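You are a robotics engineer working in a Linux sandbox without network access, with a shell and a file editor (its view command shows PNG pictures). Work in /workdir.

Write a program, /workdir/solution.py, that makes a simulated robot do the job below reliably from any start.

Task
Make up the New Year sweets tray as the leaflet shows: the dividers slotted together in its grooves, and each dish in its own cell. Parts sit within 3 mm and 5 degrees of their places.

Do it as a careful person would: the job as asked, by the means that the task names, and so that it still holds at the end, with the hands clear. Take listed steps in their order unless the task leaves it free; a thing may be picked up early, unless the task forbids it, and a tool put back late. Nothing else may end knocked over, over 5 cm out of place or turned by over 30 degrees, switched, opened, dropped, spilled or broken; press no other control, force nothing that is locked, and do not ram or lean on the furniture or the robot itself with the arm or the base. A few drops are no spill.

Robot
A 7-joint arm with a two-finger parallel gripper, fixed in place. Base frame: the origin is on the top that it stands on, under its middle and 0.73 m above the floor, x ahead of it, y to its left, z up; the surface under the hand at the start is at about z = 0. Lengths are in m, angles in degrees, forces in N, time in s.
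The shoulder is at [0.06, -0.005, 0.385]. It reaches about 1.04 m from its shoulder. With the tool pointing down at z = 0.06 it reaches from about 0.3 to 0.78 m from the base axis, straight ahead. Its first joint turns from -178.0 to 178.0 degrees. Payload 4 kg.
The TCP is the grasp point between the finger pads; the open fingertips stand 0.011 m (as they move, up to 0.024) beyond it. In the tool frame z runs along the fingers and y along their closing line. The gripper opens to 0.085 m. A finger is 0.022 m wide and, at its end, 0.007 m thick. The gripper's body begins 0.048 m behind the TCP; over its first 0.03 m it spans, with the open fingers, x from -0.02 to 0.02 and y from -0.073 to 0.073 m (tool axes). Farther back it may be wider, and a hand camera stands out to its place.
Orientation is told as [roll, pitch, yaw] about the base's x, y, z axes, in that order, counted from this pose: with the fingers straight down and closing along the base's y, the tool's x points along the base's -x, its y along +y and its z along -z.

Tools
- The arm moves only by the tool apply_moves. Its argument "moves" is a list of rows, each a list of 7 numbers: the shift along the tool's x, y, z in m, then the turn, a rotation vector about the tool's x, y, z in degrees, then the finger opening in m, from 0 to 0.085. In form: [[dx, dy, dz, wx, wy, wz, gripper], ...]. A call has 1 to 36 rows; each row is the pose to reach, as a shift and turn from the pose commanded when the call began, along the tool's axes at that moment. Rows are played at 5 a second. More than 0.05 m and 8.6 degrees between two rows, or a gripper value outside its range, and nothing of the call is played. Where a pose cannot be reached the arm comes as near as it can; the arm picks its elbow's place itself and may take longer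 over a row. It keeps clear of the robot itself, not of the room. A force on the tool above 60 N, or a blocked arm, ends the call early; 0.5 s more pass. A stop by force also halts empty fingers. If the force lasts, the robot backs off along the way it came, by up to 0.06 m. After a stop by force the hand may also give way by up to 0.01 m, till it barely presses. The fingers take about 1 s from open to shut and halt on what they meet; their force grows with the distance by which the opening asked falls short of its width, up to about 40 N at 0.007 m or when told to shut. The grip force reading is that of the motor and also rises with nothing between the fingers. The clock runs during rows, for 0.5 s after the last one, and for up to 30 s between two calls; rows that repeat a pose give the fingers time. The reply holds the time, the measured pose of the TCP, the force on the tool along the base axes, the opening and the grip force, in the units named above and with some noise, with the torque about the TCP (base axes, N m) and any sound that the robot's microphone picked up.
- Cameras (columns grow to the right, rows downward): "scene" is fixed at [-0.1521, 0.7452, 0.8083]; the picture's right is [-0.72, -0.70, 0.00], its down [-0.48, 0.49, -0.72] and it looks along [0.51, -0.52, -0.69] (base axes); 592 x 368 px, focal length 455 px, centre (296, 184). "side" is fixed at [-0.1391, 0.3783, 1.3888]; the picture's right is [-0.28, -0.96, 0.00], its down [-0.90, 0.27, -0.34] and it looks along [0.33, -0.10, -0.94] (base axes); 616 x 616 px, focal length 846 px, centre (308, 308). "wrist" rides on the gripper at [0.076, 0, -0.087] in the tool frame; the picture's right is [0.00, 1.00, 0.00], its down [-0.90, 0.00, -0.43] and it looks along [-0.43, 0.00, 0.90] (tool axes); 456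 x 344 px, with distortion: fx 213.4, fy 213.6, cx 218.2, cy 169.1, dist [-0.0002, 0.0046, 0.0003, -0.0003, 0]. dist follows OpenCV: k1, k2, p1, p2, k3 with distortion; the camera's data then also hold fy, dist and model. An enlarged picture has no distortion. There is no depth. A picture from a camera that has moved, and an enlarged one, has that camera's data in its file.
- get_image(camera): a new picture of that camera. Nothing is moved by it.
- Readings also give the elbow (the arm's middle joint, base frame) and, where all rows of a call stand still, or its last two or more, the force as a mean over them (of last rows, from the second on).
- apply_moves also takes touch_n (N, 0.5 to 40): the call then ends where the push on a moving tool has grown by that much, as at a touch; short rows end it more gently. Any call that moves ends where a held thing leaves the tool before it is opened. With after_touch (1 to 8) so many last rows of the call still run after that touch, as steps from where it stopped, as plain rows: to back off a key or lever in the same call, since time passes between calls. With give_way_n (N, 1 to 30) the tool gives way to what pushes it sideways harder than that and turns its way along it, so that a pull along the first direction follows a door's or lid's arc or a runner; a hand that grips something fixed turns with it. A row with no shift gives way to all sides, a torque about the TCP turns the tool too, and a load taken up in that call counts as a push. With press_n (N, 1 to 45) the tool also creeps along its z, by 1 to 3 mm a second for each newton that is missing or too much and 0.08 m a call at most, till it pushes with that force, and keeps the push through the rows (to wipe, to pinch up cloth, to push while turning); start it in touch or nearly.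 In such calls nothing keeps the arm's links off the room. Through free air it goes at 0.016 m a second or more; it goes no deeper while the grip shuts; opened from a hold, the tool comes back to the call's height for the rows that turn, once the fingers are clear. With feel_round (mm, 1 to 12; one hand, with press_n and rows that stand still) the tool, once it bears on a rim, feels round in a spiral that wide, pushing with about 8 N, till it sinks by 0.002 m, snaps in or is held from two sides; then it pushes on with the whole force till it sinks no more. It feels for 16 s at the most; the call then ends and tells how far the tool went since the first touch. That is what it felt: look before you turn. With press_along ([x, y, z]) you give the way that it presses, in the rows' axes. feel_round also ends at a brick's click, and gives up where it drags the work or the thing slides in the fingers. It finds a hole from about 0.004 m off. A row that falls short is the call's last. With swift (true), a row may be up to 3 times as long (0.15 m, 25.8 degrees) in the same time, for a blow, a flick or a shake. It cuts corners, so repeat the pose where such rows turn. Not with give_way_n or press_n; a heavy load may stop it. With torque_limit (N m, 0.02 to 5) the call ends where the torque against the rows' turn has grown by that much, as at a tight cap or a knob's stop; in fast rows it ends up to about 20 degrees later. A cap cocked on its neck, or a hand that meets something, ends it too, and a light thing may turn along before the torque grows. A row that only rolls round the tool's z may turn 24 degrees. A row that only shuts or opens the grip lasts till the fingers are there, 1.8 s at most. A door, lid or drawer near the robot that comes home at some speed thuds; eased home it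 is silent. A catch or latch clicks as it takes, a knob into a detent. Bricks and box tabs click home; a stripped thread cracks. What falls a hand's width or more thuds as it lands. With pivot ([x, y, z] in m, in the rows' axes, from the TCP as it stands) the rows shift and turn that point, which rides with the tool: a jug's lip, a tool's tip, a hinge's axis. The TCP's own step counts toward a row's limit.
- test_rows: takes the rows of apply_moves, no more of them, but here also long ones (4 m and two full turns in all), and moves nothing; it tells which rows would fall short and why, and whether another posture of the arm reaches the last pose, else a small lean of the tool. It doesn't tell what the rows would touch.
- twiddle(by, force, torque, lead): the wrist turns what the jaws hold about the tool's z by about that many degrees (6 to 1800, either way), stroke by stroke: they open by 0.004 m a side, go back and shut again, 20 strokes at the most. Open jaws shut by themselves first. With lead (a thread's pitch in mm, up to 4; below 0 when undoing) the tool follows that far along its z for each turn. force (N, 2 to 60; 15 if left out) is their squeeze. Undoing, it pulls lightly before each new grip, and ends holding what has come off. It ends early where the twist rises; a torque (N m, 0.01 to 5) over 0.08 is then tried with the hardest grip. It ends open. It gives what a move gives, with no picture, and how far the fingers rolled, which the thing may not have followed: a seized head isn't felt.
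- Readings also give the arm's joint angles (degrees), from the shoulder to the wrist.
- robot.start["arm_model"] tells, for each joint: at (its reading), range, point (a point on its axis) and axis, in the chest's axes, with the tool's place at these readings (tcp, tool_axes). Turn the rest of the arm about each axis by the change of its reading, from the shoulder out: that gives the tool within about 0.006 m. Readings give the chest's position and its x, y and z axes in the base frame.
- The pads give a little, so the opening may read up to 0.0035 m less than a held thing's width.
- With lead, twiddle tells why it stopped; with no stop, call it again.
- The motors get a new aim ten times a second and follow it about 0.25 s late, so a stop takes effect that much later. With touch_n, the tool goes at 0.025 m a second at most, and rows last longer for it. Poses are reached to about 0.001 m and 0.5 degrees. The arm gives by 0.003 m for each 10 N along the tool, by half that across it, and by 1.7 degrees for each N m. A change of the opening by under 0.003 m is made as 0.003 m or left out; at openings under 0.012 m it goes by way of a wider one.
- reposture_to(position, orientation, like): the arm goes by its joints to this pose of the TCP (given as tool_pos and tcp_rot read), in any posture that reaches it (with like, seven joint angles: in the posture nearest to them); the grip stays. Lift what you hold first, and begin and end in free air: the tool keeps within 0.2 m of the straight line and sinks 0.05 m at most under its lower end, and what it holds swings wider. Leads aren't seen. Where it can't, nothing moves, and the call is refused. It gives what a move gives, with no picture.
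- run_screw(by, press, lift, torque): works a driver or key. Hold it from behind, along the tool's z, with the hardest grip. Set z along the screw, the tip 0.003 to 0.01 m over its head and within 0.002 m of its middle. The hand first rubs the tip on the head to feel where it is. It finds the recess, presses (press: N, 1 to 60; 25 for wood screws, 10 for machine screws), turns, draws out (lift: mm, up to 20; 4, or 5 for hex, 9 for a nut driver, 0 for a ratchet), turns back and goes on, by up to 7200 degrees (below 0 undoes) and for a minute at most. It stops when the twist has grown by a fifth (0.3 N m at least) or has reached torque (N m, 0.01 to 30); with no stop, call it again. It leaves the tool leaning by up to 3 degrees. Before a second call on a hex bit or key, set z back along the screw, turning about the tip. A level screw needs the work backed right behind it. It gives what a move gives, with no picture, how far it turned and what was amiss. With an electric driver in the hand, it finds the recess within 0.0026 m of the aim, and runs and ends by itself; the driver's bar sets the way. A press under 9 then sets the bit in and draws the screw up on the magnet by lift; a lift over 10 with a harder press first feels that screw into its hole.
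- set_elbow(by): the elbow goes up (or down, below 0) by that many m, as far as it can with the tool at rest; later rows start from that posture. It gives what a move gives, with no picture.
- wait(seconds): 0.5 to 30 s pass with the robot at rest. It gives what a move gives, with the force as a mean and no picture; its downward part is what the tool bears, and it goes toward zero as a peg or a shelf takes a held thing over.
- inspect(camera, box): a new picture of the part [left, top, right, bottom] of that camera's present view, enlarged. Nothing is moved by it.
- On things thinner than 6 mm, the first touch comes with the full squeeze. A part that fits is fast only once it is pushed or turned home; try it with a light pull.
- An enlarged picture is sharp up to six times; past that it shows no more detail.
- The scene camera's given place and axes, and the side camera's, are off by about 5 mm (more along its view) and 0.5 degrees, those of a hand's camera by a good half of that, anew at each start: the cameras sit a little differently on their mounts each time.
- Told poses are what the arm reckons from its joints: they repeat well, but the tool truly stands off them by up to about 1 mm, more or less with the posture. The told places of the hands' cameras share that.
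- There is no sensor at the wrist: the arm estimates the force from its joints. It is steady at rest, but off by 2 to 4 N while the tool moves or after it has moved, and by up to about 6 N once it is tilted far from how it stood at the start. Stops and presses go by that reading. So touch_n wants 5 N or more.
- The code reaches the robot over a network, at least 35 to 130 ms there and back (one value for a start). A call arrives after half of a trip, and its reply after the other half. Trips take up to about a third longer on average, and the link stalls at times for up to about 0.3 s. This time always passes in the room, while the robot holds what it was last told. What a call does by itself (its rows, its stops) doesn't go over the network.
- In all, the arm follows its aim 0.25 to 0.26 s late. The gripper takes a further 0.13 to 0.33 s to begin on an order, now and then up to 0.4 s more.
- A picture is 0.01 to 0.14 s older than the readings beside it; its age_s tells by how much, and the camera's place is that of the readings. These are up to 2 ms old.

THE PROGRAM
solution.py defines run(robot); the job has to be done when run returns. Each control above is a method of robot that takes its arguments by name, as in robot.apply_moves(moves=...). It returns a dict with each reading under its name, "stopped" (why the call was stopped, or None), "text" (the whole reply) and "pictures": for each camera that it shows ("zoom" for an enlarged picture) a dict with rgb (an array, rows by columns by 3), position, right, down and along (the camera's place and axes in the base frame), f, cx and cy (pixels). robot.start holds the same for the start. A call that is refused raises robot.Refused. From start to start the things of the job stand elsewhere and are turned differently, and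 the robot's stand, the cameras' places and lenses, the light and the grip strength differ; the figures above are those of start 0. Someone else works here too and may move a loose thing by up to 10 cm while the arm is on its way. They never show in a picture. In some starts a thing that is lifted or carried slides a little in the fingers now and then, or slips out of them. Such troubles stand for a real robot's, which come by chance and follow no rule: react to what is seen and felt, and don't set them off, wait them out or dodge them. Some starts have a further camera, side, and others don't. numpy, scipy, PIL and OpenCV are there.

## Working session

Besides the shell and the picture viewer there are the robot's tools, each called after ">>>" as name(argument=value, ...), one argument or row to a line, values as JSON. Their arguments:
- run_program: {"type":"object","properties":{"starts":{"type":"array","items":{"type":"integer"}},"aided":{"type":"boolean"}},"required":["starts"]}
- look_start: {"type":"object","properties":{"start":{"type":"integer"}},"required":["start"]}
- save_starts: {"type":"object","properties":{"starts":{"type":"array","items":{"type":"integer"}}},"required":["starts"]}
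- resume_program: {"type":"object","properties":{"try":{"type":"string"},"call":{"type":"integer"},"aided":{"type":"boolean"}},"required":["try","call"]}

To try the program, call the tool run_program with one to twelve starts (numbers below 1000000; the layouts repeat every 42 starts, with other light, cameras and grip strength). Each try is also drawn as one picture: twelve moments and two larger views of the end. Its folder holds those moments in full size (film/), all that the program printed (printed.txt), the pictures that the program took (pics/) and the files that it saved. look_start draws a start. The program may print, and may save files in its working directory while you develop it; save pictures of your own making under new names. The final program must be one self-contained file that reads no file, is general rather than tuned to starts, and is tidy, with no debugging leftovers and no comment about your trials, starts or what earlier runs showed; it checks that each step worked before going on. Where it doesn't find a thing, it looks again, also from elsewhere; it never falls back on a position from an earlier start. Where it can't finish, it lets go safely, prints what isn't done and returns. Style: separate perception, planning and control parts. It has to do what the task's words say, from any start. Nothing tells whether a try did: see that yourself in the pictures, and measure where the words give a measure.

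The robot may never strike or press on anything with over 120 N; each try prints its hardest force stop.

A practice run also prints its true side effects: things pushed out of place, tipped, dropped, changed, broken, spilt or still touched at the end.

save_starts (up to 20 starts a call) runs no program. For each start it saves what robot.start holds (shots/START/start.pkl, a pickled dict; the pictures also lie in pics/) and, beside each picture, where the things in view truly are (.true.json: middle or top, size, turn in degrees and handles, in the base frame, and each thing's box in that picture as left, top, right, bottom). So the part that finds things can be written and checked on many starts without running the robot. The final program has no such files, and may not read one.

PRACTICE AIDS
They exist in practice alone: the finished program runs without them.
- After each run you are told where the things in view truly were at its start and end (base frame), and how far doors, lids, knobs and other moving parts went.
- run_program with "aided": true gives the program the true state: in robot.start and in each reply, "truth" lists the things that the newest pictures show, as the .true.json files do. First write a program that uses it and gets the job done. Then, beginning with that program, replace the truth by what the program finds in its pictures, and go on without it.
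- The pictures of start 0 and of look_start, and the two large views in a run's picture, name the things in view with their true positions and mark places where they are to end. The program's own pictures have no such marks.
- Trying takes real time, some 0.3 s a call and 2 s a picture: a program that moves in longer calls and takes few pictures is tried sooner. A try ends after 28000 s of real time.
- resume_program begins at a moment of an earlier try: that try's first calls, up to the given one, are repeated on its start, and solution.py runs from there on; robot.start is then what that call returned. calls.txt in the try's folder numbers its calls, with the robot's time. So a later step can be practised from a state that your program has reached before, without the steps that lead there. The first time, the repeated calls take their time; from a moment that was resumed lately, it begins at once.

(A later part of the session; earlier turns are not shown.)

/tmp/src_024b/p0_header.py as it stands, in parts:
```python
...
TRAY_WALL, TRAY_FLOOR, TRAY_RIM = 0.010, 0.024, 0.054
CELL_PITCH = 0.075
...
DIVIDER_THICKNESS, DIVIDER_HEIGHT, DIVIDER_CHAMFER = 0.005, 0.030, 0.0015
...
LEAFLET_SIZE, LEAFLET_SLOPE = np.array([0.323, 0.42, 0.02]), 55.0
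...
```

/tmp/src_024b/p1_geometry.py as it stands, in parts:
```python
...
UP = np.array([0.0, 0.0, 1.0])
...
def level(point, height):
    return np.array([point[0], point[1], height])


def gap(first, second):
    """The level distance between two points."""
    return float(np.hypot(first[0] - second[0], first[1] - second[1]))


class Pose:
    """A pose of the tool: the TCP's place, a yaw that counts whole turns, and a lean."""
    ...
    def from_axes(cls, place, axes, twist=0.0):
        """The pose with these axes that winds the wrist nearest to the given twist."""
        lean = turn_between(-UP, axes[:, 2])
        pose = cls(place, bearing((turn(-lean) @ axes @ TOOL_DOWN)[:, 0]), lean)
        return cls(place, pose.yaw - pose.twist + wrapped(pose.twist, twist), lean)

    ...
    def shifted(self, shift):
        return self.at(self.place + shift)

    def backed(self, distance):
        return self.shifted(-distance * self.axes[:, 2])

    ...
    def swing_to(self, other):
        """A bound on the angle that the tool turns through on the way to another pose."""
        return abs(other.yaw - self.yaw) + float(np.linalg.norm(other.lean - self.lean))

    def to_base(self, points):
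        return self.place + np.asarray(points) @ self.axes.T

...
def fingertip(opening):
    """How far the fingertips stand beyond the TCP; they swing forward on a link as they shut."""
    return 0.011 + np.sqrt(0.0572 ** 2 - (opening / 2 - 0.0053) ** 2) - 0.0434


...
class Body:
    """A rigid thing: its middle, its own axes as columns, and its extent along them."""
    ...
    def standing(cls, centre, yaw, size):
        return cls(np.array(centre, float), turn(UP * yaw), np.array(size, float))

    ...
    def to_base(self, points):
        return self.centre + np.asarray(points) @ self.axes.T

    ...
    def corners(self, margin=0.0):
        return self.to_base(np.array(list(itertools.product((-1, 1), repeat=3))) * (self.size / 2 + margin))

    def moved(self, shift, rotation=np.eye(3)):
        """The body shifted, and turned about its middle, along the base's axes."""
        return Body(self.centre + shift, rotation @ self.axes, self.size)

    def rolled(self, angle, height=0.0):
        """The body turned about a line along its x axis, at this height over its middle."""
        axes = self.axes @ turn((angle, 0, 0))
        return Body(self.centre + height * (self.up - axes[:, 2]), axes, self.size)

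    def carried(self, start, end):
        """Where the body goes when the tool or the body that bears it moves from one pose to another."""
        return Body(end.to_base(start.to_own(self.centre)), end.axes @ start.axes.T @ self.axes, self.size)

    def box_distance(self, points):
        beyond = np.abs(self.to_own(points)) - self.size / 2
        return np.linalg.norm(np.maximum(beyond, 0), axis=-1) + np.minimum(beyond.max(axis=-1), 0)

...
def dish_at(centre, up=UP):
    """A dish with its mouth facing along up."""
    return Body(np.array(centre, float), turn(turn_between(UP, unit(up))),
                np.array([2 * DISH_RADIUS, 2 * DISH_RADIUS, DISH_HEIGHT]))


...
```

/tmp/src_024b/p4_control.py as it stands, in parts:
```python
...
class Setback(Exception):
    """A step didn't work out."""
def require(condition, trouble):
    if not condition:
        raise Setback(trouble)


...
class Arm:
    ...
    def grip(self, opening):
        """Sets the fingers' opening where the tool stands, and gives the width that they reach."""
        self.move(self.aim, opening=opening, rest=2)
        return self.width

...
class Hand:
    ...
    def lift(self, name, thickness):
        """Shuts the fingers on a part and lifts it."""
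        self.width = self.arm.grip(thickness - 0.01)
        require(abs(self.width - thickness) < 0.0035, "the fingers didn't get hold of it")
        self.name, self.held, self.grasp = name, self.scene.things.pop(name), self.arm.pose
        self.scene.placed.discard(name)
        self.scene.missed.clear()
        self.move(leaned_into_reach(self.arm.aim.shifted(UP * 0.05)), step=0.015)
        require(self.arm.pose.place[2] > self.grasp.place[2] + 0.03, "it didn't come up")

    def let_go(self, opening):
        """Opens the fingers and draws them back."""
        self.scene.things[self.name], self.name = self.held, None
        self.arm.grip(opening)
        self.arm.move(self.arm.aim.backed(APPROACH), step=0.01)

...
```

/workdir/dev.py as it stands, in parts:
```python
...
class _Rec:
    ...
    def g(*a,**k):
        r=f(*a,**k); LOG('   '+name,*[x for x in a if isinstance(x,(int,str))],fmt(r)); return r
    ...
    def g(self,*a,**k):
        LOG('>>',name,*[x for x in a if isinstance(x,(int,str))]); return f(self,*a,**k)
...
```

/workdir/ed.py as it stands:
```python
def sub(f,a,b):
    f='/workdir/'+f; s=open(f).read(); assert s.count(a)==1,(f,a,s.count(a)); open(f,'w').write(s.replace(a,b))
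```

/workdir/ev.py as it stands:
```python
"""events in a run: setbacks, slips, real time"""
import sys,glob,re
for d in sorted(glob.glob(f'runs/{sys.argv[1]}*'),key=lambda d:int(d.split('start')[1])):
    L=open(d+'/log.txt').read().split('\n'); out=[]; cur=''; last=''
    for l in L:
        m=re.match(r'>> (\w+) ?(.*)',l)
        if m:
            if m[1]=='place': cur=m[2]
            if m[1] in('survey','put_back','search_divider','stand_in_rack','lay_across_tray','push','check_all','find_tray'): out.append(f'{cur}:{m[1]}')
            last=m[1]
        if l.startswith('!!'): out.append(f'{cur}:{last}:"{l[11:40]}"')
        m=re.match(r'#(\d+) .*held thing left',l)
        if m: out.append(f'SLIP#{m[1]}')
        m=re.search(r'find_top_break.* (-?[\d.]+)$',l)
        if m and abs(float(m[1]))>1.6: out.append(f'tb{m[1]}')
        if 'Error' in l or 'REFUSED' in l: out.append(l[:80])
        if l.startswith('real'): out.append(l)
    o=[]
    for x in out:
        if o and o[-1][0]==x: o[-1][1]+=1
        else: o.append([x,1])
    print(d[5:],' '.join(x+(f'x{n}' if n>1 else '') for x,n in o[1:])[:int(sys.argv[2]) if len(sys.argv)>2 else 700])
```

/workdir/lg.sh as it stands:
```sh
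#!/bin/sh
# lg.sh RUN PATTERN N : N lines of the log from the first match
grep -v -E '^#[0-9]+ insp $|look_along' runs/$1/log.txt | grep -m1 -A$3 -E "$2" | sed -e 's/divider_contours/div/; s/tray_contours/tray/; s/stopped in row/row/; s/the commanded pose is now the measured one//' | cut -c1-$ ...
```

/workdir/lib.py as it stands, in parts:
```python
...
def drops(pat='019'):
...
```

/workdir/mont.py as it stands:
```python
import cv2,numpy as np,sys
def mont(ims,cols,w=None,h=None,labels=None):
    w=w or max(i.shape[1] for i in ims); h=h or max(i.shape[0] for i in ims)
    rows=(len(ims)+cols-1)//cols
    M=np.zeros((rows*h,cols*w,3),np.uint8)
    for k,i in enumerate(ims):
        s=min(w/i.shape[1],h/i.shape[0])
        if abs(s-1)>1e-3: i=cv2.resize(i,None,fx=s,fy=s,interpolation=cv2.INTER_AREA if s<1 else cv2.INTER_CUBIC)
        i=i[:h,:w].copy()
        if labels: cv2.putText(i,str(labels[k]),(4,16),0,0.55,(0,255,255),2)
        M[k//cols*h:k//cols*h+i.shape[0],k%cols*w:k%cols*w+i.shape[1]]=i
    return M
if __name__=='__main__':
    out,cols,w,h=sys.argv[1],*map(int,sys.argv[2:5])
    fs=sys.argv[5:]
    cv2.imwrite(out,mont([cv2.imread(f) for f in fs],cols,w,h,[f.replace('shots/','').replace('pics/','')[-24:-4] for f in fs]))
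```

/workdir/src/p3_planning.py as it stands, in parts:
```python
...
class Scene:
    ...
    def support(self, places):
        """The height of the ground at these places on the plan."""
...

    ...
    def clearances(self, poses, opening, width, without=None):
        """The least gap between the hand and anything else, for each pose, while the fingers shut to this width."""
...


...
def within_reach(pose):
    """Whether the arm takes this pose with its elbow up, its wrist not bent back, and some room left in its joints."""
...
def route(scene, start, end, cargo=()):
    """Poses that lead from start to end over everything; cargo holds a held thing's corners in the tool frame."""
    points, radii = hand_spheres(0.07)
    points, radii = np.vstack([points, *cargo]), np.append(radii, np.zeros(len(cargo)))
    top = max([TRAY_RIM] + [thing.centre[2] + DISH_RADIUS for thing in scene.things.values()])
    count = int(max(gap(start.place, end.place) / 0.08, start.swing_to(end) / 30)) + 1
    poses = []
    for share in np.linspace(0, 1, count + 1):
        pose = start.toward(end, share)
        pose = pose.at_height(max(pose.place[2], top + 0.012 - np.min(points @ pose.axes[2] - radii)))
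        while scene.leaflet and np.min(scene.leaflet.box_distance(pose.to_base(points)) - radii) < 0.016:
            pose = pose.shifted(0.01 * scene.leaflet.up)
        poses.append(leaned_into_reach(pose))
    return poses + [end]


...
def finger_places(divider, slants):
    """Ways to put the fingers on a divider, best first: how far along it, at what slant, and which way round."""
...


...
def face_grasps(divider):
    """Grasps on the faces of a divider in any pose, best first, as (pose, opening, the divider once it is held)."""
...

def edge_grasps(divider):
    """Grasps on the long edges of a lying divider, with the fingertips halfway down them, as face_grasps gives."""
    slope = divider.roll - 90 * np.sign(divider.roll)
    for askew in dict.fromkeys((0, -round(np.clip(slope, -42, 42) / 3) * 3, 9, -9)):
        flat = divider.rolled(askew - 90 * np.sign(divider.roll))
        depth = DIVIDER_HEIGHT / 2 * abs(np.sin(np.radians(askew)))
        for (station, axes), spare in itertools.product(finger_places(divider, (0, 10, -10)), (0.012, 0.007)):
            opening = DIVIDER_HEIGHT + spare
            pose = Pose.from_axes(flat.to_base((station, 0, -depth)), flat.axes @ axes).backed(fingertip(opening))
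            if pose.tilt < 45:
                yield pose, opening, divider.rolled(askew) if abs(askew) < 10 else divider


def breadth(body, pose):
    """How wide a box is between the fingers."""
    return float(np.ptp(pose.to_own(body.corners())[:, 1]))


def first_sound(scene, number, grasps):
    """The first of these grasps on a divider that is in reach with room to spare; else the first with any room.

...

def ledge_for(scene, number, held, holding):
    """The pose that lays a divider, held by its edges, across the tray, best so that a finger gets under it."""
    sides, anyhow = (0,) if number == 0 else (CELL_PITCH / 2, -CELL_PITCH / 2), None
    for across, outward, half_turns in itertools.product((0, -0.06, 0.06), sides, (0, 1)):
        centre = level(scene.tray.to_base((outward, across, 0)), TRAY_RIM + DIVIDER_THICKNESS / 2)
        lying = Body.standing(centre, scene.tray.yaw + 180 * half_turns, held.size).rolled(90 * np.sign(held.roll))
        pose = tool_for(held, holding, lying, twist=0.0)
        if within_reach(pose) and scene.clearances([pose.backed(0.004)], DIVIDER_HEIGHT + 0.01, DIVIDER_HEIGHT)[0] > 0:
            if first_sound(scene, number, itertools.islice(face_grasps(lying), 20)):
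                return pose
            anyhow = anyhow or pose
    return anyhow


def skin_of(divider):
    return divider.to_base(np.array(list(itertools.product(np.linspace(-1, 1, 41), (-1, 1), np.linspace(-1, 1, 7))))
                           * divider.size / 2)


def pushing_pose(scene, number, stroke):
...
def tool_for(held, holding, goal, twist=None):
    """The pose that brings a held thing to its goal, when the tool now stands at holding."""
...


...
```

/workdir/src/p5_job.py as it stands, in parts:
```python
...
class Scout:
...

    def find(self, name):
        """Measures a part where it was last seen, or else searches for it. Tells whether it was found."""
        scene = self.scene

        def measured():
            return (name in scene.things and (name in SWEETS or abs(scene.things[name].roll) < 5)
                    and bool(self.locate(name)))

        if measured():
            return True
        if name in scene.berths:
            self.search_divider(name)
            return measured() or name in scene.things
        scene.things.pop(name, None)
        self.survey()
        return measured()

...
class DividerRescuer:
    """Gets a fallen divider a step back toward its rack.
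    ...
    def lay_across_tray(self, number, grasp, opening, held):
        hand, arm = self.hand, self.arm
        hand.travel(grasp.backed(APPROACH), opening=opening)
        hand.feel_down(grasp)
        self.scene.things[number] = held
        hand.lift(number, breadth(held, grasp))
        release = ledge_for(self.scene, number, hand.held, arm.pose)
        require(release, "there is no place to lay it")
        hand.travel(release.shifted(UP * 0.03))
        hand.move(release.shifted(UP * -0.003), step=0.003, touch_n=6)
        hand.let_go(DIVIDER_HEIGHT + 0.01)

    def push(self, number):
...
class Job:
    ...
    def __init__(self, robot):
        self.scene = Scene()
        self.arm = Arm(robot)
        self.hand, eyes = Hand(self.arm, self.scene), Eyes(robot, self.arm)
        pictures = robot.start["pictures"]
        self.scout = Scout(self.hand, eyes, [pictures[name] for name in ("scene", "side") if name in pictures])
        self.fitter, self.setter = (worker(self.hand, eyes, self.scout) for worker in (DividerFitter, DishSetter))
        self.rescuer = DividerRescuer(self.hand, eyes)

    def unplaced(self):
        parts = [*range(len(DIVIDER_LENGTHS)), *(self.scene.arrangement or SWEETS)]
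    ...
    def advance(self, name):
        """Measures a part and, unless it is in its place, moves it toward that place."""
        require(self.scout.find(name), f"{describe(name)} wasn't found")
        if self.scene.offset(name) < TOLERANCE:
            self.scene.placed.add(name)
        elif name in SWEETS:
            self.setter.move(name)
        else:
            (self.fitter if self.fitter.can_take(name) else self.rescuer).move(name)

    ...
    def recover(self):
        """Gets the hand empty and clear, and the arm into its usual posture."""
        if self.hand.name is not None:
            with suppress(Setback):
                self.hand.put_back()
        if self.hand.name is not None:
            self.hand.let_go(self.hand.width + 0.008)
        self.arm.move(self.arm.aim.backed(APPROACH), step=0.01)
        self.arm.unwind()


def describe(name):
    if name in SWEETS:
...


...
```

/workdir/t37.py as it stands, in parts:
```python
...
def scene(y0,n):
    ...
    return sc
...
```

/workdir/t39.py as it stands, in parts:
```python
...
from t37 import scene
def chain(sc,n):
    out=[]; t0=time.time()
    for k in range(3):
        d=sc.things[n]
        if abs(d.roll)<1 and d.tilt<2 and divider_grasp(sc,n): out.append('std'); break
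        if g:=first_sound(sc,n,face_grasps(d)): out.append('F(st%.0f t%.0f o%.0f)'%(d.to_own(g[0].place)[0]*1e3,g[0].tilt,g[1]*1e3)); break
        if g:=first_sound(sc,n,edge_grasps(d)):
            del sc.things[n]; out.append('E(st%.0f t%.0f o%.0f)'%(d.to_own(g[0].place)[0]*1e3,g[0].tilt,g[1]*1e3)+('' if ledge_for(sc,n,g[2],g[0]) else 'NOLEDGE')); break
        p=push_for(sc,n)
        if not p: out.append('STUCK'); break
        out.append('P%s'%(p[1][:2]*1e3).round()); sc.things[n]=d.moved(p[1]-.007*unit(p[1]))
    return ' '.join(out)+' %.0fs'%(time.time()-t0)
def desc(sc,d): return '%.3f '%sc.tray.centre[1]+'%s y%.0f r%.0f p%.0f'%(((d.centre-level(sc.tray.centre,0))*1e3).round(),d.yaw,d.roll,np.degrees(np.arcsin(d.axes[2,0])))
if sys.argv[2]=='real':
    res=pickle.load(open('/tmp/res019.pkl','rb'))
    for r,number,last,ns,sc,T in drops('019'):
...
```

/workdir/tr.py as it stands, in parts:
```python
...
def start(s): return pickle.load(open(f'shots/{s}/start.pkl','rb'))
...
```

```bash
cd /workdir && python3 ev.py 025 900; grep -n -E 'DROP' runs/025*/log.txt | wc -l
```

```text
025_start0 :survey 0:sight_slot:"it slipped out of the fingers" 0:search_divider 0:stand_in_rack 1:sight_slot:"it slipped out of the fingers" 1:search_divider 1:stand_in_rack 2:sight_slot:"it slipped out of the fingers" 2:search_divider 2:lay_across_tray 2:search_divider 2:stand_in_rack 2:follow_tray:"stop after dividers" real 665 cpu 37
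025_start1 :survey 0:sight_slot:"it slipped out of the fingers" 0:search_divider 0:push 0:search_divider 0:lay_across_tray 0:lay_across_tray:"the fingers didn't get hold o" 0:search_divider 0:stand_in_rack 0:put_back 0:follow_tray:"the tray isn't where it was" 1:sight_slot:"it slipped out of the fingers" 1:search_divider 1:lay_across_tray 1:search_divider 1:stand_in_rack 2:sight_slot:"it slipped out of the fingers" 2:search_divider 2:lay_across_tray 2:search_divider 2:stand_in_rack 2:follow_tray:"stop after dividers" real 792 cpu 48
025_start2 :survey 0:sight_slot:"it slipped out of the fingers" 0:search_divider 0:stand_in_rack 1:sight_slot:"it slipped out of the fingers" 1:search_divider 1:stand_in_rack 2:sight_slot:"it slipped out of the fingers" 2:search_divider 2:lay_across_tray 2:search_divider 2:stand_in_rack 2:follow_tray:"stop after dividers" real 651 cpu 37
025_start3 :survey 0:sight_slot:"it slipped out of the fingers" 0:search_divider 0:push 0:search_divider 0:lay_across_tray 0:lay_across_tray:"the fingers didn't get hold o" 0:search_divider 0:push 0:push:"there is no room to take it" 0:search_divider 0:push 0:push:"there is no room to take it" 0:search_divider 0:push 0:push:"there is no room to take it" 0:search_divider 0:push 0:push:"there is no room to take it" 0:search_divider 0:push 0:push:"there is no room to take it" real 412 cpu 57
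025_start4 :survey 0:sight_slot:"it slipped out of the fingers" 0:search_divider 0:push 0:stand_in_rack 1:sight_slot:"it slipped out of the fingers" 1:pick:"it isn't where it was"x2 1:search_divider 1:stand_in_rack 2:sight_slot:"it slipped out of the fingers" 2:search_divider 2:lay_across_tray 2:search_divider 2:stand_in_rack SLIP#295 2:sight_slot:"it slipped out of the fingers" 2:search_divider 2:lay_across_tray 2:search_divider 2:stand_in_rack 2:follow_tray:"stop after dividers" real 857 cpu 43
025_start7 :survey 0:sight_slot:"it slipped out of the fingers" 0:search_divider 0:stand_in_rack 0:take:"the fingers didn't get hold o" 0:search_divider 0:lay_across_tray 0:search_divider 0:stand_in_rack 1:sight_slot:"it slipped out of the fingers" 1:search_divider 1:stand_in_rack 2:sight_slot:"it slipped out of the fingers" 2:search_divider 2:lay_across_tray 2:search_divider 2:stand_in_rack 2:follow_tray:"stop after dividers" real 715 cpu 43
025_start9 :survey 0:sight_slot:"it slipped out of the fingers" 0:search_divider 0:lay_across_tray 0:search_divider 0:stand_in_rack 1:sight_slot:"it slipped out of the fingers" 1:search_divider 1:stand_in_rack 2:sight_slot:"it slipped out of the fingers" 2:search_divider 2:follow_tray:"stop after dividers" real 603 cpu 36
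025_start10 :survey 0:sight_slot:"it slipped out of the fingers" 0:search_divider 0:push 0:search_divider 0:lay_across_tray 0:lay_across_tray:"the fingers didn't get hold o" 0:search_divider 0:lay_across_tray 0:lay_across_tray:"the fingers didn't get hold o" 0:search_divider 0:push 0:search_divider 0:lay_across_tray 0:lay_across_tray:"the fingers didn't get hold o" 0:search_divider 0:stand_in_rack 1:sight_slot:"it slipped out of the fingers" 1:stand_in_rack 1:take:"the fingers didn't get hold o" 1:stand_in_rack 1:take:"the fingers didn't get hold o" 1:stand_in_rack 1:take:"the fingers didn't get hold o" 1:stand_in_rack 1:take:"the fingers didn't get hold o" 1:stand_in_rack 1:take:"the fingers didn't get hold o" real 630 cpu 55
21
```

View /workdir/runs/025_start1/film.png

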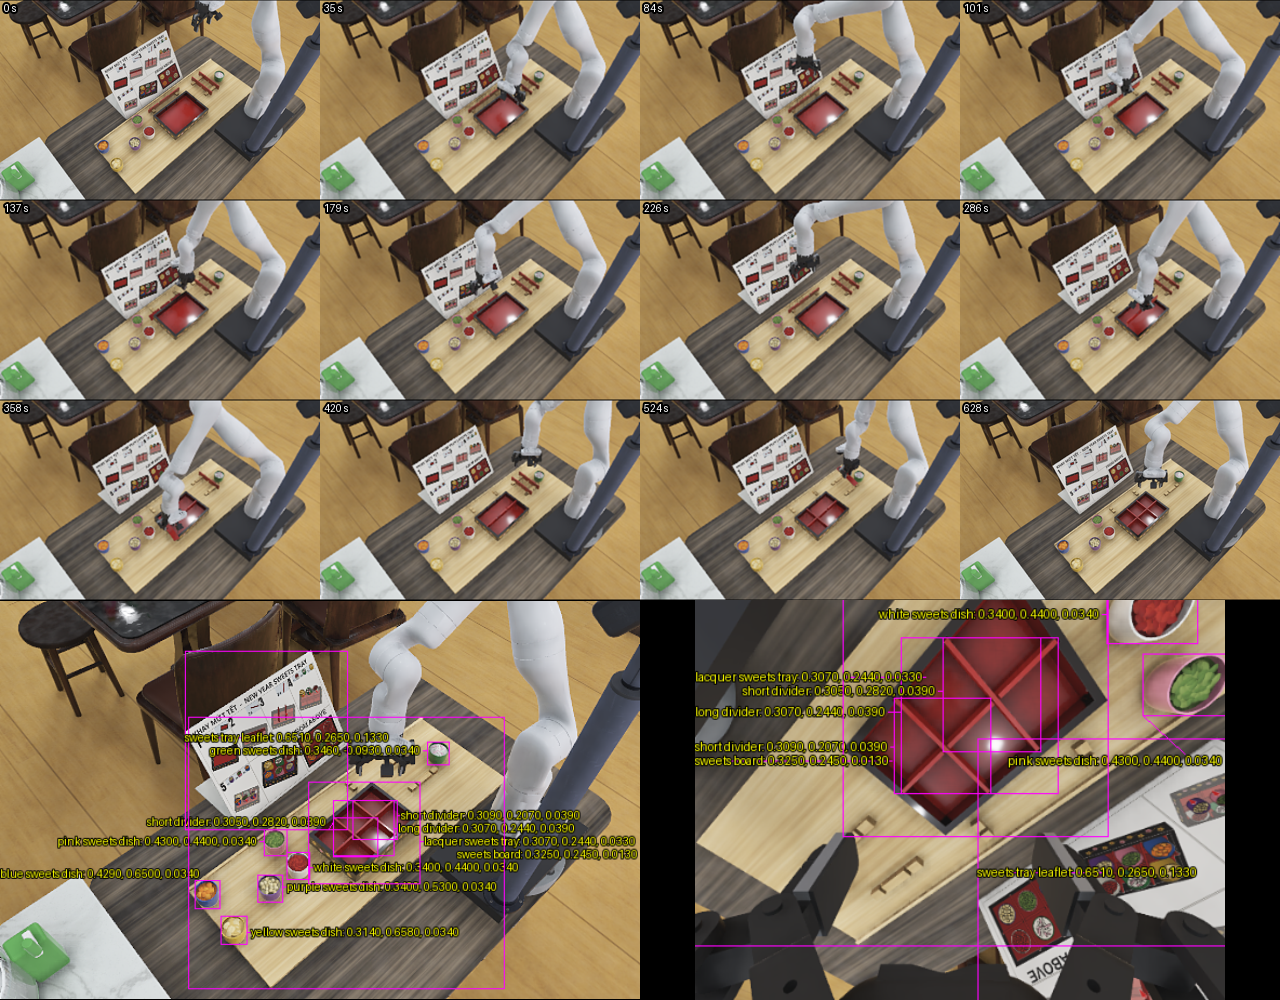

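```bash
cd /workdir && ./lg.sh 025_start1 'DROP' 95 210 | grep -v -E 'insp|^>> (advance|move|recover)|fit_tray' | grep -v -E '^#[0-9]+ t[0-9]+ n[0-9]+ .*w8[45]\.[0-9]/0 *$'
```

```text
DROP 0
#46 t105 n2 [424.7 263.3 161.9] [8.4,1.4,-90.1] F[0,0,-1] w16.9/0  
#47 t107 n5 [424.7 263.3 161.8] [8.3,1.4,-90.1] F[0,0,-1] w0.0/31  
!! SETBACK it slipped out of the fingers
#48 t109 n5 [419.2 262.0 196.8] [8.4,1.4,-90.1] F[0,-1,-1] w0.0/31  
>> search_divider 0
>> follow_tray
   spot_fallen_divider s0.39 [409.2 260.9 20.3] y-89.97 t56.0@-0 err[0.2 -0.1 -0.7] true y-90 t59 roll-56
   offset 0 95.99
>> push 0
#57 t137 n19 [409.0 128.6 79.2] [0.4,-0.1,-179.9] F[1,1,1] w0.0/32  
#58 t139 n7T [409.0 128.7 52.0] [0.0,0.2,-179.9] F[1,0,-1] w0.0/32  
#59 t141 n7T [409.8 129.1 40.7] [0.0,0.2,-179.9] F[1,0,0] w0.0/31  
#60 t143 n7T [409.9 156.0 41.1] [0.0,0.2,-179.9] F[2,-1,0] w0.0/31  long[408,282,21]y-90t60
#61 t145 n6 [409.5 152.8 75.8] [0.0,0.2,-179.9] F[1,0,-1] w0.0/31  
>> search_divider 0
>> follow_tray
   spot_fallen_divider s0.41 [407.6 281.4 20.6] y90.15 t62.9@0 err[-0.4 -0.6 -0.4] true y-90 t60 roll63
   offset 0 95.02
>> lay_across_tray 0
#70 t167 n15 [407.2 387.5 72.8] [0.0,0.2,-89.8] F[-1,-1,-1] w41.6/0  
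#71 t169 n7T [407.3 387.9 45.8] [0.0,0.2,-89.7] F[0,1,0] w41.6/0  
#72 t171 n7T [407.1 387.9 35.0] [0.0,0.2,-89.7] F[0,0,0] w41.6/0  
#73 t174 n3 [407.3 388.7 36.0] [0.0,0.3,-89.7] F[0,0,3] w19.2/0  long[406,282,26]y-91t26
!! SETBACK the fingers didn't get hold of it
#74 t175 n5 [406.9 387.9 69.8] [0.0,0.3,-89.7] F[0,-1,0] w18.7/0  long[410,282,21]y-90t58
>> search_divider 0
>> follow_tray
   spot_fallen_divider s0.46 [410.7 281.6 20.4] y90.36 t55.2@-0 err[0.7 -0.4 -0.6] true y-90 t58 roll55
   offset 0 98.42
>> stand_in_rack 0
#83 t196 n10 [428.5 386.8 76.8] [35.1,-0.7,90.5] F[1,1,1] w52.0/0  
>> take 0
#84 t198 n8T [408.8 387.4 49.2] [35.0,-0.7,90.5] F[2,1,1] w52.0/0  
#85 t201 n3 [409.4 388.2 49.6] [34.8,-0.7,90.8] F[4,1,0] w5.2/35  long[398,282,29]y-88t35 lacqu[307,244,33]y-88
#86 t203 n5 [408.5 387.8 99.1] [35.0,-0.7,90.5] F[0,1,0] w4.7/36  long[396,281,79]y-88t35 lacqu[307,244,33]y-87
#87 t208 n24 [360.7 216.5 232.0] [-6.5,-9.2,-145.4] F[0,-1,0] w4.7/36  long[442,276,193]y34t9 sweet[651,265,133]y-87
#88 t211 n12 [439.5 138.0 105.9] [-0.2,-0.2,-89.8] F[1,0,-1] w4.7/36  long[439,245,83]y90t3
   fit measure_held_divider div share 0.92 d[0.0 -1.2 -0.0] [438.8 244.7 80.6] y-89.77 t0.4@89 err[-0.2 -0.3 -2.4] true y90 t3
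#90 t212 n4 [440.4 138.7 81.0] [0.0,0.1,-89.9] F[0,0,0] w4.7/36  long[440,245,59]y90t3
#91 t215 n13T [440.6 138.0 57.7] [0.0,0.1,-89.8] F[0,1,0] w4.7/36 row 11: TOUCH long[440,245,36]y90t3
>> let_go
#92 t217 n3 [440.6 138.1 57.7] [0.0,0.1,-89.9] F[1,1,0] w16.1/0  long[440,246,31]y90
#93 t218 n5 [440.3 138.5 93.0] [0.0,0.1,-89.8] F[1,-1,-1] w16.1/0  
>> locate 0
   fit fit_divider div share 0.93 d[-1.1 0.5 -3.3] [440.6 245.9 29.7] y-89.77 t0.2@-154 err[0.6 -0.1 -1.3] true y90 t0
   offset 0 127.41
>> pick 0
#101 t234 n23 [440.7 245.5 87.1] [-0.2,-0.3,-89.7] F[1,1,-1] w29.6/0  
   fit pick div share 0.99 d[-0.0 -0.4 0.0] [440.2 245.9 31.0] y-89.77 t0.0@0 err[0.2 -0.1 0.0] true y90 t0
```

```bash
cd /workdir && cat > lh.sh <<'E'
#!/bin/sh
# lh.sh RUN PATTERN N: rescue log
./lg.sh $1 "$2" $3 ${4:-190} | grep -v -E 'insp|^>> (advance|move|recover|follow_tray|take|locate)|fit_tray|^   offset' | grep -v -E '^#[0-9]+ t[0-9]+ n[0-9]+ .*w8[45]\.[0-9]/0 *$'
E
chmod +x lh.sh; ./lh.sh 025_start3 DROP 75; echo; ./lh.sh 025_start10 DROP 150 | grep -E 'spot|>>|!!|long'
```

```text
DROP 0
#47 t109 n2 [368.8 251.1 173.8] [-2.0,-1.3,-90.2] F[0,-1,0] w16.8/0  
#48 t111 n5 [368.8 251.0 173.7] [-2.0,-1.3,-90.2] F[0,-1,1] w0.0/25  
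!! SETBACK it slipped out of the fingers
#49 t113 n5 [369.7 252.2 208.8] [-1.9,-1.3,-90.2] F[0,-2,0] w0.0/25  
   fit fit_divider div share 0.35 d[-9.5 -1.2 -14.7] [366.7 260.0 137.7] y-90.94 t3.4@53 err[-42.3 9.0 114.7] true y-90 t126
>> search_divider 0
   spot_fallen_divider s0.23 [410.9 251.8 23.8] y89.96 t137.7@-0 err[1.9 0.8 0.8] true y-90 t126 roll138
>> push 0
#66 t151 n22 [404.7 136.4 100.0] [-0.1,-0.3,-158.7] F[-1,-1,1] w0.0/22  
#67 t152 n5 [410.6 119.9 86.8] [-0.1,-0.2,-179.8] F[1,-1,2] w0.0/23  
#68 t154 n7T [410.7 120.2 59.2] [-0.1,-0.3,-179.8] F[0,-2,1] w0.0/21  
#69 t156 n7T [410.7 119.7 48.3] [0.2,-0.1,179.8] F[-1,-2,2] w0.0/22  
#70 t159 n11T [410.7 167.1 48.6] [0.2,-0.1,179.8] F[0,-3,0] w0.0/22  long[408,286,22]y-90t124 lacqu[312,245,33]y-90
#71 t161 n6 [411.0 163.6 83.3] [0.2,-0.1,179.8] F[-2,-1,-1] w0.0/22  
>> search_divider 0
   spot_fallen_divider s0.31 [407.7 287.1 15.5] y89.98 t90.0@-0 err[-0.3 1.1 -6.5] true y-90 t124 roll90
>> lay_across_tray 0
#82 t187 n15 [407.6 393.1 73.1] [-0.1,-0.2,-90.0] F[-1,-1,2] w42.3/0  
#83 t189 n7T [406.9 393.4 46.1] [-0.1,-0.2,-89.9] F[-1,-1,3] w42.3/0  
#84 t191 n7T [407.5 393.5 35.3] [-0.1,-0.2,-89.9] F[0,0,2] w42.3/0  
#85 t194 n3 [405.8 393.9 36.7] [-0.4,0.1,-89.9] F[1,-1,4] w21.3/0  long[407,286,26]y-89t144
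!! SETBACK the fingers didn't get hold of it
#86 t196 n5 [406.9 393.5 69.9] [0.0,0.2,-89.8] F[0,-2,0] w20.4/0  long[408,286,22]y-90t123
>> search_divider 0

!! SETBACK it slipped out of the fingers
>> search_divider 0
   spot_fallen_divider s0.45 [412.1 255.9 21.5] y-89.89 t52.9@0 err[0.1 -0.1 -0.5] true y-90 t55 roll-53
>> push 0
#63 t156 n15T [412.0 320.3 46.2] [0.0,-0.1,-90.0] F[-1,1,0] w0.0/27  long[408,196,21]y-90t60
>> search_divider 0
   spot_fallen_divider s0.41 [408.0 195.9 20.2] y-90.41 t59.1@-0 err[0.0 -0.1 -0.8] true y-90 t60 roll-59
>> lay_across_tray 0
#78 t191 n3 [406.8 89.3 36.6] [0.9,0.1,-90.6] F[-1,0,2] w18.3/0  long[407,196,26]y-90t30
!! SETBACK the fingers didn't get hold of it
#79 t193 n5 [406.3 89.8 69.8] [1.0,0.2,-90.6] F[0,-2,-1] w18.3/0  long[410,196,21]y-91t59
>> search_divider 0
   spot_fallen_divider s0.43 [409.4 195.7 20.1] y-91.18 t57.7@-1 err[-0.6 -0.3 -0.9] true y-91 t59 roll-58
>> lay_across_tray 0
#92 t225 n3 [410.4 103.5 37.7] [-0.2,9.7,-91.3] F[2,-2,5] w17.7/1  long[408,196,26]y-89t27
!! SETBACK the fingers didn't get hold of it
#93 t226 n5 [408.1 98.4 69.1] [-0.5,9.7,-91.3] F[-1,-1,-2] w17.1/0  long[411,196,21]y-90t57
>> search_divider 0
   spot_fallen_divider s0.45 [410.6 195.5 20.7] y-90.34 t55.6@-0 err[-0.4 -0.5 -0.3] true y-90 t57 roll-56
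>> push 0
#106 t261 n7T [411.3 300.3 45.8] [0.1,-0.2,-90.4] F[-2,-1,-1] w0.0/24  long[409,176,21]y-92t59
>> search_divider 0
   spot_fallen_divider s0.42 [408.4 175.6 20.7] y88.47 t57.7@-1 err[-0.6 -0.4 -0.3] true y-92 t59 roll58
>> lay_across_tray 0
#119 t290 n3 [406.3 87.4 36.1] [0.6,0.1,88.5] F[-1,-1,4] w18.0/0  long[410,176,27]y-91t20
!! SETBACK the fingers didn't get hold of it
#120 t291 n5 [407.5 87.0 69.2] [0.7,0.1,88.5] F[0,-1,0] w18.3/0  long[414,176,23]y-93t51
>> search_divider 0
   spot_fallen_divider s0.53 [414.0 175.4 22.0] y-92.65 t49.3@-3 err[0.0 -0.6 -1.0] true y-93 t51 roll-49
>> stand_in_rack 0
#131 t317 n3 [414.4 103.9 47.4] [-34.6,0.1,-92.7] F[3,-2,0] w4.8/33  long[404,176,27]y-93t34 lacqu[311,244,33]y-91
#132 t318 n5 [412.9 104.2 98.1] [-34.9,0.1,-92.6] F[-1,-2,0] w4.8/33  long[402,176,78]y-93t35
#133 t321 n10 [441.5 174.0 104.8] [0.5,-0.1,-90.0] F[0,-1,0] w4.8/34  long[442,246,80]y-90t1
#135 t322 n4 [439.7 174.2 80.1] [0.4,-0.1,-90.0] F[0,0,-1] w4.8/33  long[440,246,55]y-90t1
#136 t325 n12T [440.2 174.0 55.5] [0.4,-0.1,-90.0] F[-1,0,0] w4.8/33 row 11: TOUCH long[440,245,31]y-90
>> let_go
#137 t326 n3 [440.2 174.0 55.4] [0.4,-0.1,-90.0] F[0,0,0] w15.9/0  long[441,245,31]y-90
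```

```bash
cd /workdir && ./lh.sh 025_start10 'DROP 1' 70; echo; ./lh.sh 025_start7 DROP 42; echo;  ./lh.sh 025_start4 'DROP 1' 62
```

```text
DROP 1
#183 t402 n2 [349.3 184.9 177.2] [4.4,0.7,179.5] F[-1,-1,-2] w16.8/0  
#184 t404 n5 [349.3 185.0 177.1] [4.4,0.7,179.5] F[-1,-1,-2] w0.0/29  
!! SETBACK it slipped out of the fingers
#185 t406 n5 [348.7 188.1 212.3] [4.4,0.8,179.5] F[0,-1,-2] w0.0/29  
   fit fit_divider div share 0.65 d[-11.8 4.1 -33.1] [321.2 185.5 122.1] y-0.87 t4.3@86 err[-11.8 1.5 65.1] true y-1 t90
>> stand_in_rack 1
#193 t422 n23 [321.6 190.5 180.2] [4.3,-0.2,179.2] F[1,-2,-1] w18.9/0  
#194 t424 n8T [321.8 187.6 145.2] [4.3,-0.2,179.2] F[-1,0,-1] w18.9/0  
#195 t426 n3 [321.8 187.6 145.2] [4.3,-0.2,179.2] F[-1,0,-1] w0.0/29  
!! SETBACK the fingers didn't get hold of it
#196 t428 n5 [321.9 189.9 181.0] [4.3,-0.2,179.2] F[0,-1,-1] w0.0/29  
   fit fit_divider div share 0.66 d[-2.4 0.9 -8.0] [318.8 185.8 114.0] y-0.92 t4.3@89 err[-14.2 1.8 57.0] true y-1 t90
>> stand_in_rack 1
#204 t444 n23 [329.8 190.1 172.2] [4.5,-0.2,179.0] F[-1,-1,0] w19.2/0  
#205 t446 n8T [330.4 187.2 137.6] [4.5,-0.2,179.1] F[0,-2,1] w19.2/0  
#206 t448 n3 [330.4 187.1 137.7] [4.1,0.1,179.1] F[0,-2,0] w0.0/28  
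!! SETBACK the fingers didn't get hold of it
#207 t450 n5 [330.4 189.4 172.7] [4.0,0.1,179.0] F[1,0,-1] w0.0/28  
   fit fit_divider div share 0.67 d[-0.6 0.4 -2.0] [318.2 186.1 111.9] y-0.90 t4.3@90 err[-14.8 2.1 54.9] true y-1 t90
>> stand_in_rack 1
#215 t467 n23 [306.4 190.9 170.5] [4.3,-0.1,179.2] F[-1,0,0] w19.5/0  
#216 t469 n9T [306.6 187.4 135.1] [4.3,-0.1,179.2] F[0,0,2] w19.5/0  
#217 t471 n3 [306.6 187.4 135.2] [4.3,-0.1,179.2] F[0,-1,2] w0.0/29  
!! SETBACK the fingers didn't get hold of it

DROP 0
#48 t113 n2 [349.6 192.5 178.7] [0.9,1.0,-89.9] F[2,1,-1] w16.9/0  
#49 t115 n5 [349.6 192.5 178.6] [0.9,1.0,-89.9] F[2,1,-1] w0.0/30  
!! SETBACK it slipped out of the fingers
#50 t116 n5 [349.4 192.3 213.7] [0.9,1.0,-90.0] F[2,1,-1] w0.0/31  
   fit fit_divider div share 0.42 d[8.9 -0.8 -7.8] [349.1 183.7 149.4] y-90.55 t12.0@-95 err[-2.9 19.7 105.4] true y-95 t89
>> search_divider 0
   spot_fallen_divider s0.58 [352.7 164.0 44.8] y85.33 t90.0@-5 err[0.7 0.0 0.8] true y-95 t89 roll90
>> stand_in_rack 0
#67 t150 n23 [362.6 50.9 104.9] [-49.2,1.1,-106.1] F[3,2,-1] w79.3/0  
#68 t152 n9T [336.7 58.7 81.4] [-49.2,1.1,-106.1] F[3,2,-1] w78.8/0  
#69 t155 n3 [337.0 58.7 81.6] [-49.4,1.3,-106.1] F[4,2,0] w0.0/25  long[332,168,44]y-104t88
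!! SETBACK the fingers didn't get hold of it
#70 t156 n5 [362.6 51.5 105.3] [-49.4,1.4,-106.1] F[4,2,-1] w0.0/24  
>> search_divider 0

DROP 1
#143 t272 n2 [338.5 239.1 184.0] [-0.8,0.4,-179.8] F[0,0,0] w16.8/0  
#144 t274 n5 [338.3 239.1 184.2] [-0.5,0.0,-179.8] F[1,0,0] w0.0/34  
!! SETBACK it slipped out of the fingers
#145 t276 n5 [338.8 238.9 219.2] [-0.5,0.0,-179.8] F[0,1,0] w0.0/34  
   fit fit_divider div share 0.60 d[3.5 -1.1 -20.5] [325.1 238.6 143.2] y-2.08 t0.7@-96 err[-6.9 1.6 86.2] true y-2 t90
>> pick 1
#153 t292 n23 [341.9 238.2 199.4] [0.1,-0.1,178.0] F[1,0,1] w30.4/0  
   fit pick div share 0.19 d[-0.0 2.2 0.0] [325.2 240.8 143.2] y-3.70 t0.7@-96 err[-6.8 3.8 86.2] true y-2 t90
!! SETBACK it isn't where it was
#155 t294 n5 [342.0 238.0 234.7] [0.1,-0.1,178.0] F[0,1,-2] w30.4/0  
   fit fit_divider div share 0.60 d[1.0 -0.3 -6.8] [326.1 238.3 136.4] y-2.04 t0.7@-106 err[-5.9 1.3 79.4] true y-2 t90
>> pick 1
#163 t311 n23 [342.6 237.8 192.4] [0.1,-0.3,177.7] F[0,0,0] w29.7/0  
   fit pick div share 0.21 d[0.0 -0.9 -0.0] [326.0 237.4 136.4] y0.40 t0.7@-106 err[-6.0 0.4 79.4] true y-2 t90
!! SETBACK it isn't where it was
#165 t313 n5 [342.9 237.6 227.6] [0.0,-0.3,177.8] F[0,1,0] w29.7/0  
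   fit fit_divider div share 0.59 d[0.1 -0.1 -2.2] [326.1 238.2 134.2] y-2.04 t0.7@-88 err[-5.9 1.2 77.2] true y-2 t90
>> search_divider 1
```

```bash
cd /workdir && python3 - <<'E'
from ed import sub
import re
s=open('src/p3_planning.py').read()
a=s.index('def edge_grasps'); b=s.index('def breadth')
s=s[:a]+'''def edge_grasps(divider):
    """Grasps on the long edges of a divider, with the fingertips level with the lower edge, as face_grasps gives.

    Where the fingers stand a little askew to it they set it square; from above, they stand a sloping one on edge.
    """
    side = np.sign(divider.roll)
    slope = divider.roll - 90 * side
    for askew in (0, 9, -9, -slope) if abs(slope) > 18 else (0, 9, -9):
        frame, depth = divider.rolled(askew - 90 * side), DIVIDER_HEIGHT / 2 * abs(np.sin(np.radians(askew)))
        held = divider.rolled(askew)
        if abs(askew) > 18:
            held = held.rolled(90 * np.sign(slope)).moved((DIVIDER_HEIGHT / 2 - depth) * frame.up)
        for (station, axes), spare in itertools.product(finger_places(divider, (0, 10, -10)), (0.012, 0.007)):
            opening = DIVIDER_HEIGHT + spare
            pose = Pose.from_axes(frame.to_base((station, 0, -depth)), frame.axes @ axes).backed(fingertip(opening))
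            if pose.tilt < 45:
                yield pose, opening, held


'''+s[b:]
a=s.index('def ledge_for'); b=s.index('def skin_of')
s=s[:a]+'''def ledge_for(scene, number, held, holding):
    """The pose that lays a held divider across the tray, flat or sloping, best so that a finger gets under it."""
    sides, anyhow = (0,) if number == 0 else (CELL_PITCH / 2, -CELL_PITCH / 2), None
    width = breadth(held, holding)
    for roll, across, outward, half_turns in itertools.product((90, -90, 50, -50, 130, -130), (0, -0.06, 0.06),
                                                               sides, (0, 1)):
        centre = level(scene.tray.to_base((outward, across, 0)), TRAY_RIM + DIVIDER_THICKNESS / 2)
        lying = Body.standing(centre, scene.tray.yaw + 180 * half_turns, held.size).rolled(90 * np.sign(roll))
        pose = tool_for(held, holding, lying.rolled(roll - lying.roll, np.sign(abs(roll) - 90) * DIVIDER_HEIGHT / 2),
                        twist=0.0)
        if (pose.tilt < 55 and within_reach(pose)
                and scene.clearances([pose.backed(0.004)], width + 0.01, width)[0] > 0):
            if first_sound(scene, number, itertools.islice(face_grasps(lying), 20)):
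                return pose
            anyhow = anyhow or pose
    return anyhow


'''+s[b:]
open('src/p3_planning.py','w').write(s)
sub('src/p3_planning.py','''    count = int(max(gap(start.place, end.place) / 0.08, start.swing_to(end) / 30)) + 1
''','''    stand = scene.leaflet and Body(scene.leaflet.to_base((0, 0, -0.15)), scene.leaflet.axes, LEAFLET_SIZE + (0, 0, 0.3))
    count = int(max(gap(start.place, end.place) / 0.08, start.swing_to(end) / 30)) + 1
''')
sub('src/p3_planning.py','''        while scene.leaflet and np.min(scene.leaflet.box_distance(pose.to_base(points)) - radii) < 0.016:
            pose = pose.shifted(0.01 * scene.leaflet.up)
''','''        while stand and np.min(stand.box_distance(pose.to_base(points)) - radii) < 0.016:
            pose = pose.shifted(0.01 * stand.up)
''')
sub('src/p4_control.py','''        self.width = self.arm.grip(thickness - 0.01)
        require(abs(self.width - thickness) < 0.0035, "the fingers didn't get hold of it")
''','''        opening, self.width = self.arm.opening, self.arm.grip(thickness - 0.01)
        if abs(self.width - thickness) > 0.0035:
            self.arm.grip(opening)
            raise Setback("the fingers didn't get hold of it")
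''')
sub('src/p5_job.py','''        hand.let_go(DIVIDER_HEIGHT + 0.01)
''','''        hand.let_go(hand.width + 0.01)
''')
sub('src/p5_job.py','''    def find(self, name):
        """Measures a part where it was last seen, or else searches for it. Tells whether it was found."""
''','''    def find(self, name, disturbed):
        """Measures a part where it was last seen, or else searches for it. Tells whether it was found.

        A divider that may have been disturbed is searched for at once, since from two sides alone
        the edge of a lying one can look like the top of a standing one.
        """
''')
sub('src/p5_job.py','''        if measured():
            return True
        if name in scene.berths:
''','''        if not (disturbed and name in scene.berths) and measured():
            return True
        if name in scene.berths:
''')
sub('src/p5_job.py','''        require(self.scout.find(name), f"{describe(name)} wasn't found")
''','''        require(self.scout.find(name, self.disturbed), f"{describe(name)} wasn't found")
        self.disturbed = False
''')
sub('src/p5_job.py','''        self.rescuer = DividerRescuer(self.hand, eyes)
''','''        self.rescuer = DividerRescuer(self.hand, eyes)
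        self.disturbed = False  # whether there was a setback since a part was last found
''')
sub('src/p5_job.py','''        """Gets the hand empty and clear, and the arm into its usual posture."""
''','''        """Gets the hand empty and clear, and the arm into its usual posture."""
        self.disturbed = True
''')
E
cat > t41.py <<'E'
"""sloping dividers between tray and rack"""
from lib import *
from t37 import scene
sys.argv=['','0','none']
src=open('t39.py').read(); exec(src[src.index('def chain'):src.index("if sys.argv[2]")])
for y0 in (.145,.345):
  for roll,x in ((-57,.411),(123,.408),(-50,.414),(138,.411)):
    for dy in (0,.04):
        sc=scene(y0,0)
        for m in (1,2): sc.things[m]=sc.berths[m]
        sc.things['pink']=dish_at((.416,y0+.197,.034)); sc.things['white']=dish_at((.34,y0+.195,.034))
        d=Body.standing((x,y0+dy,.022),-90 if roll<0 else 90,sc.things[0].size).rolled(roll if roll<0 else roll)
        if d.axes[2,2]*d.axes[0,2]<0: d=Body.standing(d.centre,-d.yaw,d.size).rolled(roll)
        sc.things[0]=d; g=first_sound(sc,0,edge_grasps(d))
        o=''
        if g:
            del sc.things[0]; l=ledge_for(sc,0,g[2],g[0]); o='held roll %.0f z%.0f br%.1f '%(g[2].roll,g[2].centre[2]*1e3,breadth(g[2],g[0])*1e3)+(str((l.place*1e3).round())+' t%.0f '%l.tilt+desc(sc,g[2].carried(g[0],l)) if l else 'None'); sc.things[0]=d
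        print(desc(sc,d),chain(sc,0),'|',o,flush=True)
E
python3 t41.py; python3 t39.py 0 real | grep -E 'STUCK|NOLE|P\['
```

```text
2 0.246 [  27. -137.   13.] y179 r90 p-0 STUCK 4s
0 0.296 [97. -0. 21.] y-90 r121 p-1 P[ -0. -87.] E(st71 t1 o37)NOLEDGE 4sTraceback (most recent call last):
  File "/workdir/t41.py", line 3, in <module>
    from t37 import scene
  File "/workdir/t37.py", line 3, in <module>
    rng=np.random.default_rng(int(sys.argv[1]))
                                  ~~~~~~~~^^^
IndexError: list index out of range
```

```bash
cd /workdir && python3 t41.py 0; cat > t40.py <<'E'
from lib import *
res=pickle.load(open('/tmp/res019.pkl','rb'))
for r,number,last,ns,sc,T in drops('019'):
    d=Body(*res[r.name,number]); rel=((d.centre-level(sc.tray.centre,0))*1e3).round()
    if tuple(rel) not in ((97,0,21),): continue
    c=d.corners(); sunk=sc.support(c[:,:2]).min()-c[:,2].min(); print('sunk',sunk); d=d.moved(UP*max(sunk,0))
    for sh in (0,.02,.03,.04,.06,.08,.1):
      sc.things[number]=d.moved((0,-sh,0))
      g=first_sound(sc,number,edge_grasps(sc.things[0]))
      print(sh,'edge',g and (g[0].place,g[0].lean,g[0].yaw,g[1],g[2].roll,breadth(g[2],g[0])))
      if not g: continue
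      held,holding=g[2],g[0]; scene=sc; del sc.things[0]; width=breadth(held,holding)
      if ledge_for(sc,0,held,holding): continue
      for roll,across, outward, half_turns in itertools.product((130,-130),(0,), (0,), (0, 1)):
        centre = level(scene.tray.to_base((outward, across, 0)), TRAY_RIM + DIVIDER_THICKNESS / 2)
        lying = Body.standing(centre, scene.tray.yaw + 180 * half_turns, held.size).rolled(90 * np.sign(roll))
        pose = tool_for(held, holding, lying.rolled(roll - lying.roll, np.sign(abs(roll) - 90) * DIVIDER_HEIGHT / 2),twist=0.0)
        print('  ',roll,across,half_turns,within_reach(pose),pose.tilt,pose.twist,scene.clearances([pose.backed(0.004)], width + 0.01, width)[0],bool(first_sound(scene, number, itertools.islice(face_grasps(lying), 20))))
E
python3 t40.py
```

```text
0.145 [98.  0. 22.] y-90 r-57 p0 P[  0. -67.] E(st89 t0 o42)NOLEDGE 11s | 
0.145 [98. 40. 22.] y-90 r-57 p0 E(st-106 t0 o42) 2s | held roll -0 z29 br5.0 [420. 147.  71.] t50 0.145 [ 0. -4. 66.] y180 r50 p0
0.145 [95.  0. 22.] y-90 r123 p0 P[  0. -67.] E(st89 t0 o42)NOLEDGE 3s | 
0.145 [95. 40. 22.] y-90 r123 p0 E(st-106 t0 o42) 0s | held roll 180 z29 br5.0 [420. 143.  71.] t50 0.145 [ 0.  4. 66.] y-180 r130 p-0
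0.145 [101.   0.  22.] y-90 r-50 p0 P[  0. -67.] E(st89 t0 o37)NOLEDGE 11s | 
0.145 [101.  40.  22.] y-90 r-50 p0 E(st-106 t0 o37) 2s | held roll -0 z27 br5.0 [420. 148.  71.] t50 0.145 [ 0. -4. 66.] y-180 r50 p0
0.145 [98.  0. 22.] y-90 r138 p0 P[  0. -87.] P[  0. -87.] P[  0. -87.] 9s | 
0.145 [98. 40. 22.] y-90 r138 p0 P[-0. 27.] STUCK 4s | 
0.345 [98.  0. 22.] y-90 r-57 p0 P[  0. -67.] E(st89 t0 o42)NOLEDGE 9s | 
0.345 [98. 40. 22.] y-90 r-57 p0 E(st-106 t0 o42) 1s | held roll -0 z29 br5.0 [420. 347.  71.] t50 0.345 [ 0. -4. 66.] y-180 r50 p0
0.345 [95.  0. 22.] y-90 r123 p0 P[  0. -67.] E(st89 t0 o42)NOLEDGE 4s | 
0.345 [95. 40. 22.] y-90 r123 p0 E(st-106 t0 o42) 1s | held roll 180 z29 br5.0 [420. 283.  71.] t50 0.345 [  0. -56.  66.] y-180 r130 p-0
0.345 [101.   0.  22.] y-90 r-50 p0 P[  0. -67.] E(st89 t0 o37)NOLEDGE 9s | 
0.345 [101.  40.  22.] y-90 r-50 p0 E(st-106 t0 o37) 1s | held roll -0 z27 br5.0 [420. 348.  71.] t50 0.345 [ 0. -4. 66.] y-180 r50 p0
0.345 [98.  0. 22.] y-90 r138 p0 P[  0. -87.] P[  0. -87.] P[  0. -87.] 10s | 
0.345 [98. 40. 22.] y-90 r138 p0 P[-0. 27.] STUCK 4s | 
sunk 0.0023992146505109214
0 edge None
0.02 edge None
0.03 edge (array([0.41, 0.15, 0.04]), array([10.72, -0.  ,  0.  ]), -90.00949512908517, 0.037, 179.99999999999997, 0.005000000000000044)
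0.04 edge (array([0.41, 0.15, 0.04]), array([ 0.72, -0.  ,  0.  ]), -90.00949512908517, 0.037, 179.99999999999997, 0.0050000000000000305)
0.06 edge (array([0.41, 0.15, 0.04]), array([ 0.72, -0.  ,  0.  ]), -90.00949512908517, 0.037, 179.99999999999997, 0.005000000000000031)
   130 0 0 True 50.0 120.47855555855386 -0.004750000000000104 False
   130 0 1 False 50.0 -20.617292085915693 -0.004750000000000104 True
   -130 0 0 False 49.99999999999999 168.8258808186207 -0.004750000000000073 True
   -130 0 1 True 49.99999999999999 -75.02953593277027 -0.004750000000000073 False
0.08 edge (array([0.41, 0.14, 0.04]), array([ 0.72, -0.  ,  0.  ]), -90.00949512908517, 0.037, 179.99999999999997, 0.005000000000000031)
   130 0 0 True 50.0 119.1070539511212 -0.0049000000000001 False
   130 0 1 False 50.0 -18.902753105410824 -0.004900000000000089 True
   -130 0 0 False 49.99999999999999 168.33132901130853 -0.004900000000000141 True
   -130 0 1 True 49.99999999999999 -73.3090750738516 -0.004900000000000086 False
0.1 edge (array([0.41, 0.14, 0.04]), array([ 0.72, -0.  ,  0.  ]), -90.00949512908517, 0.041999999999999996, 179.99999999999997, 0.0050000000000000305)
```

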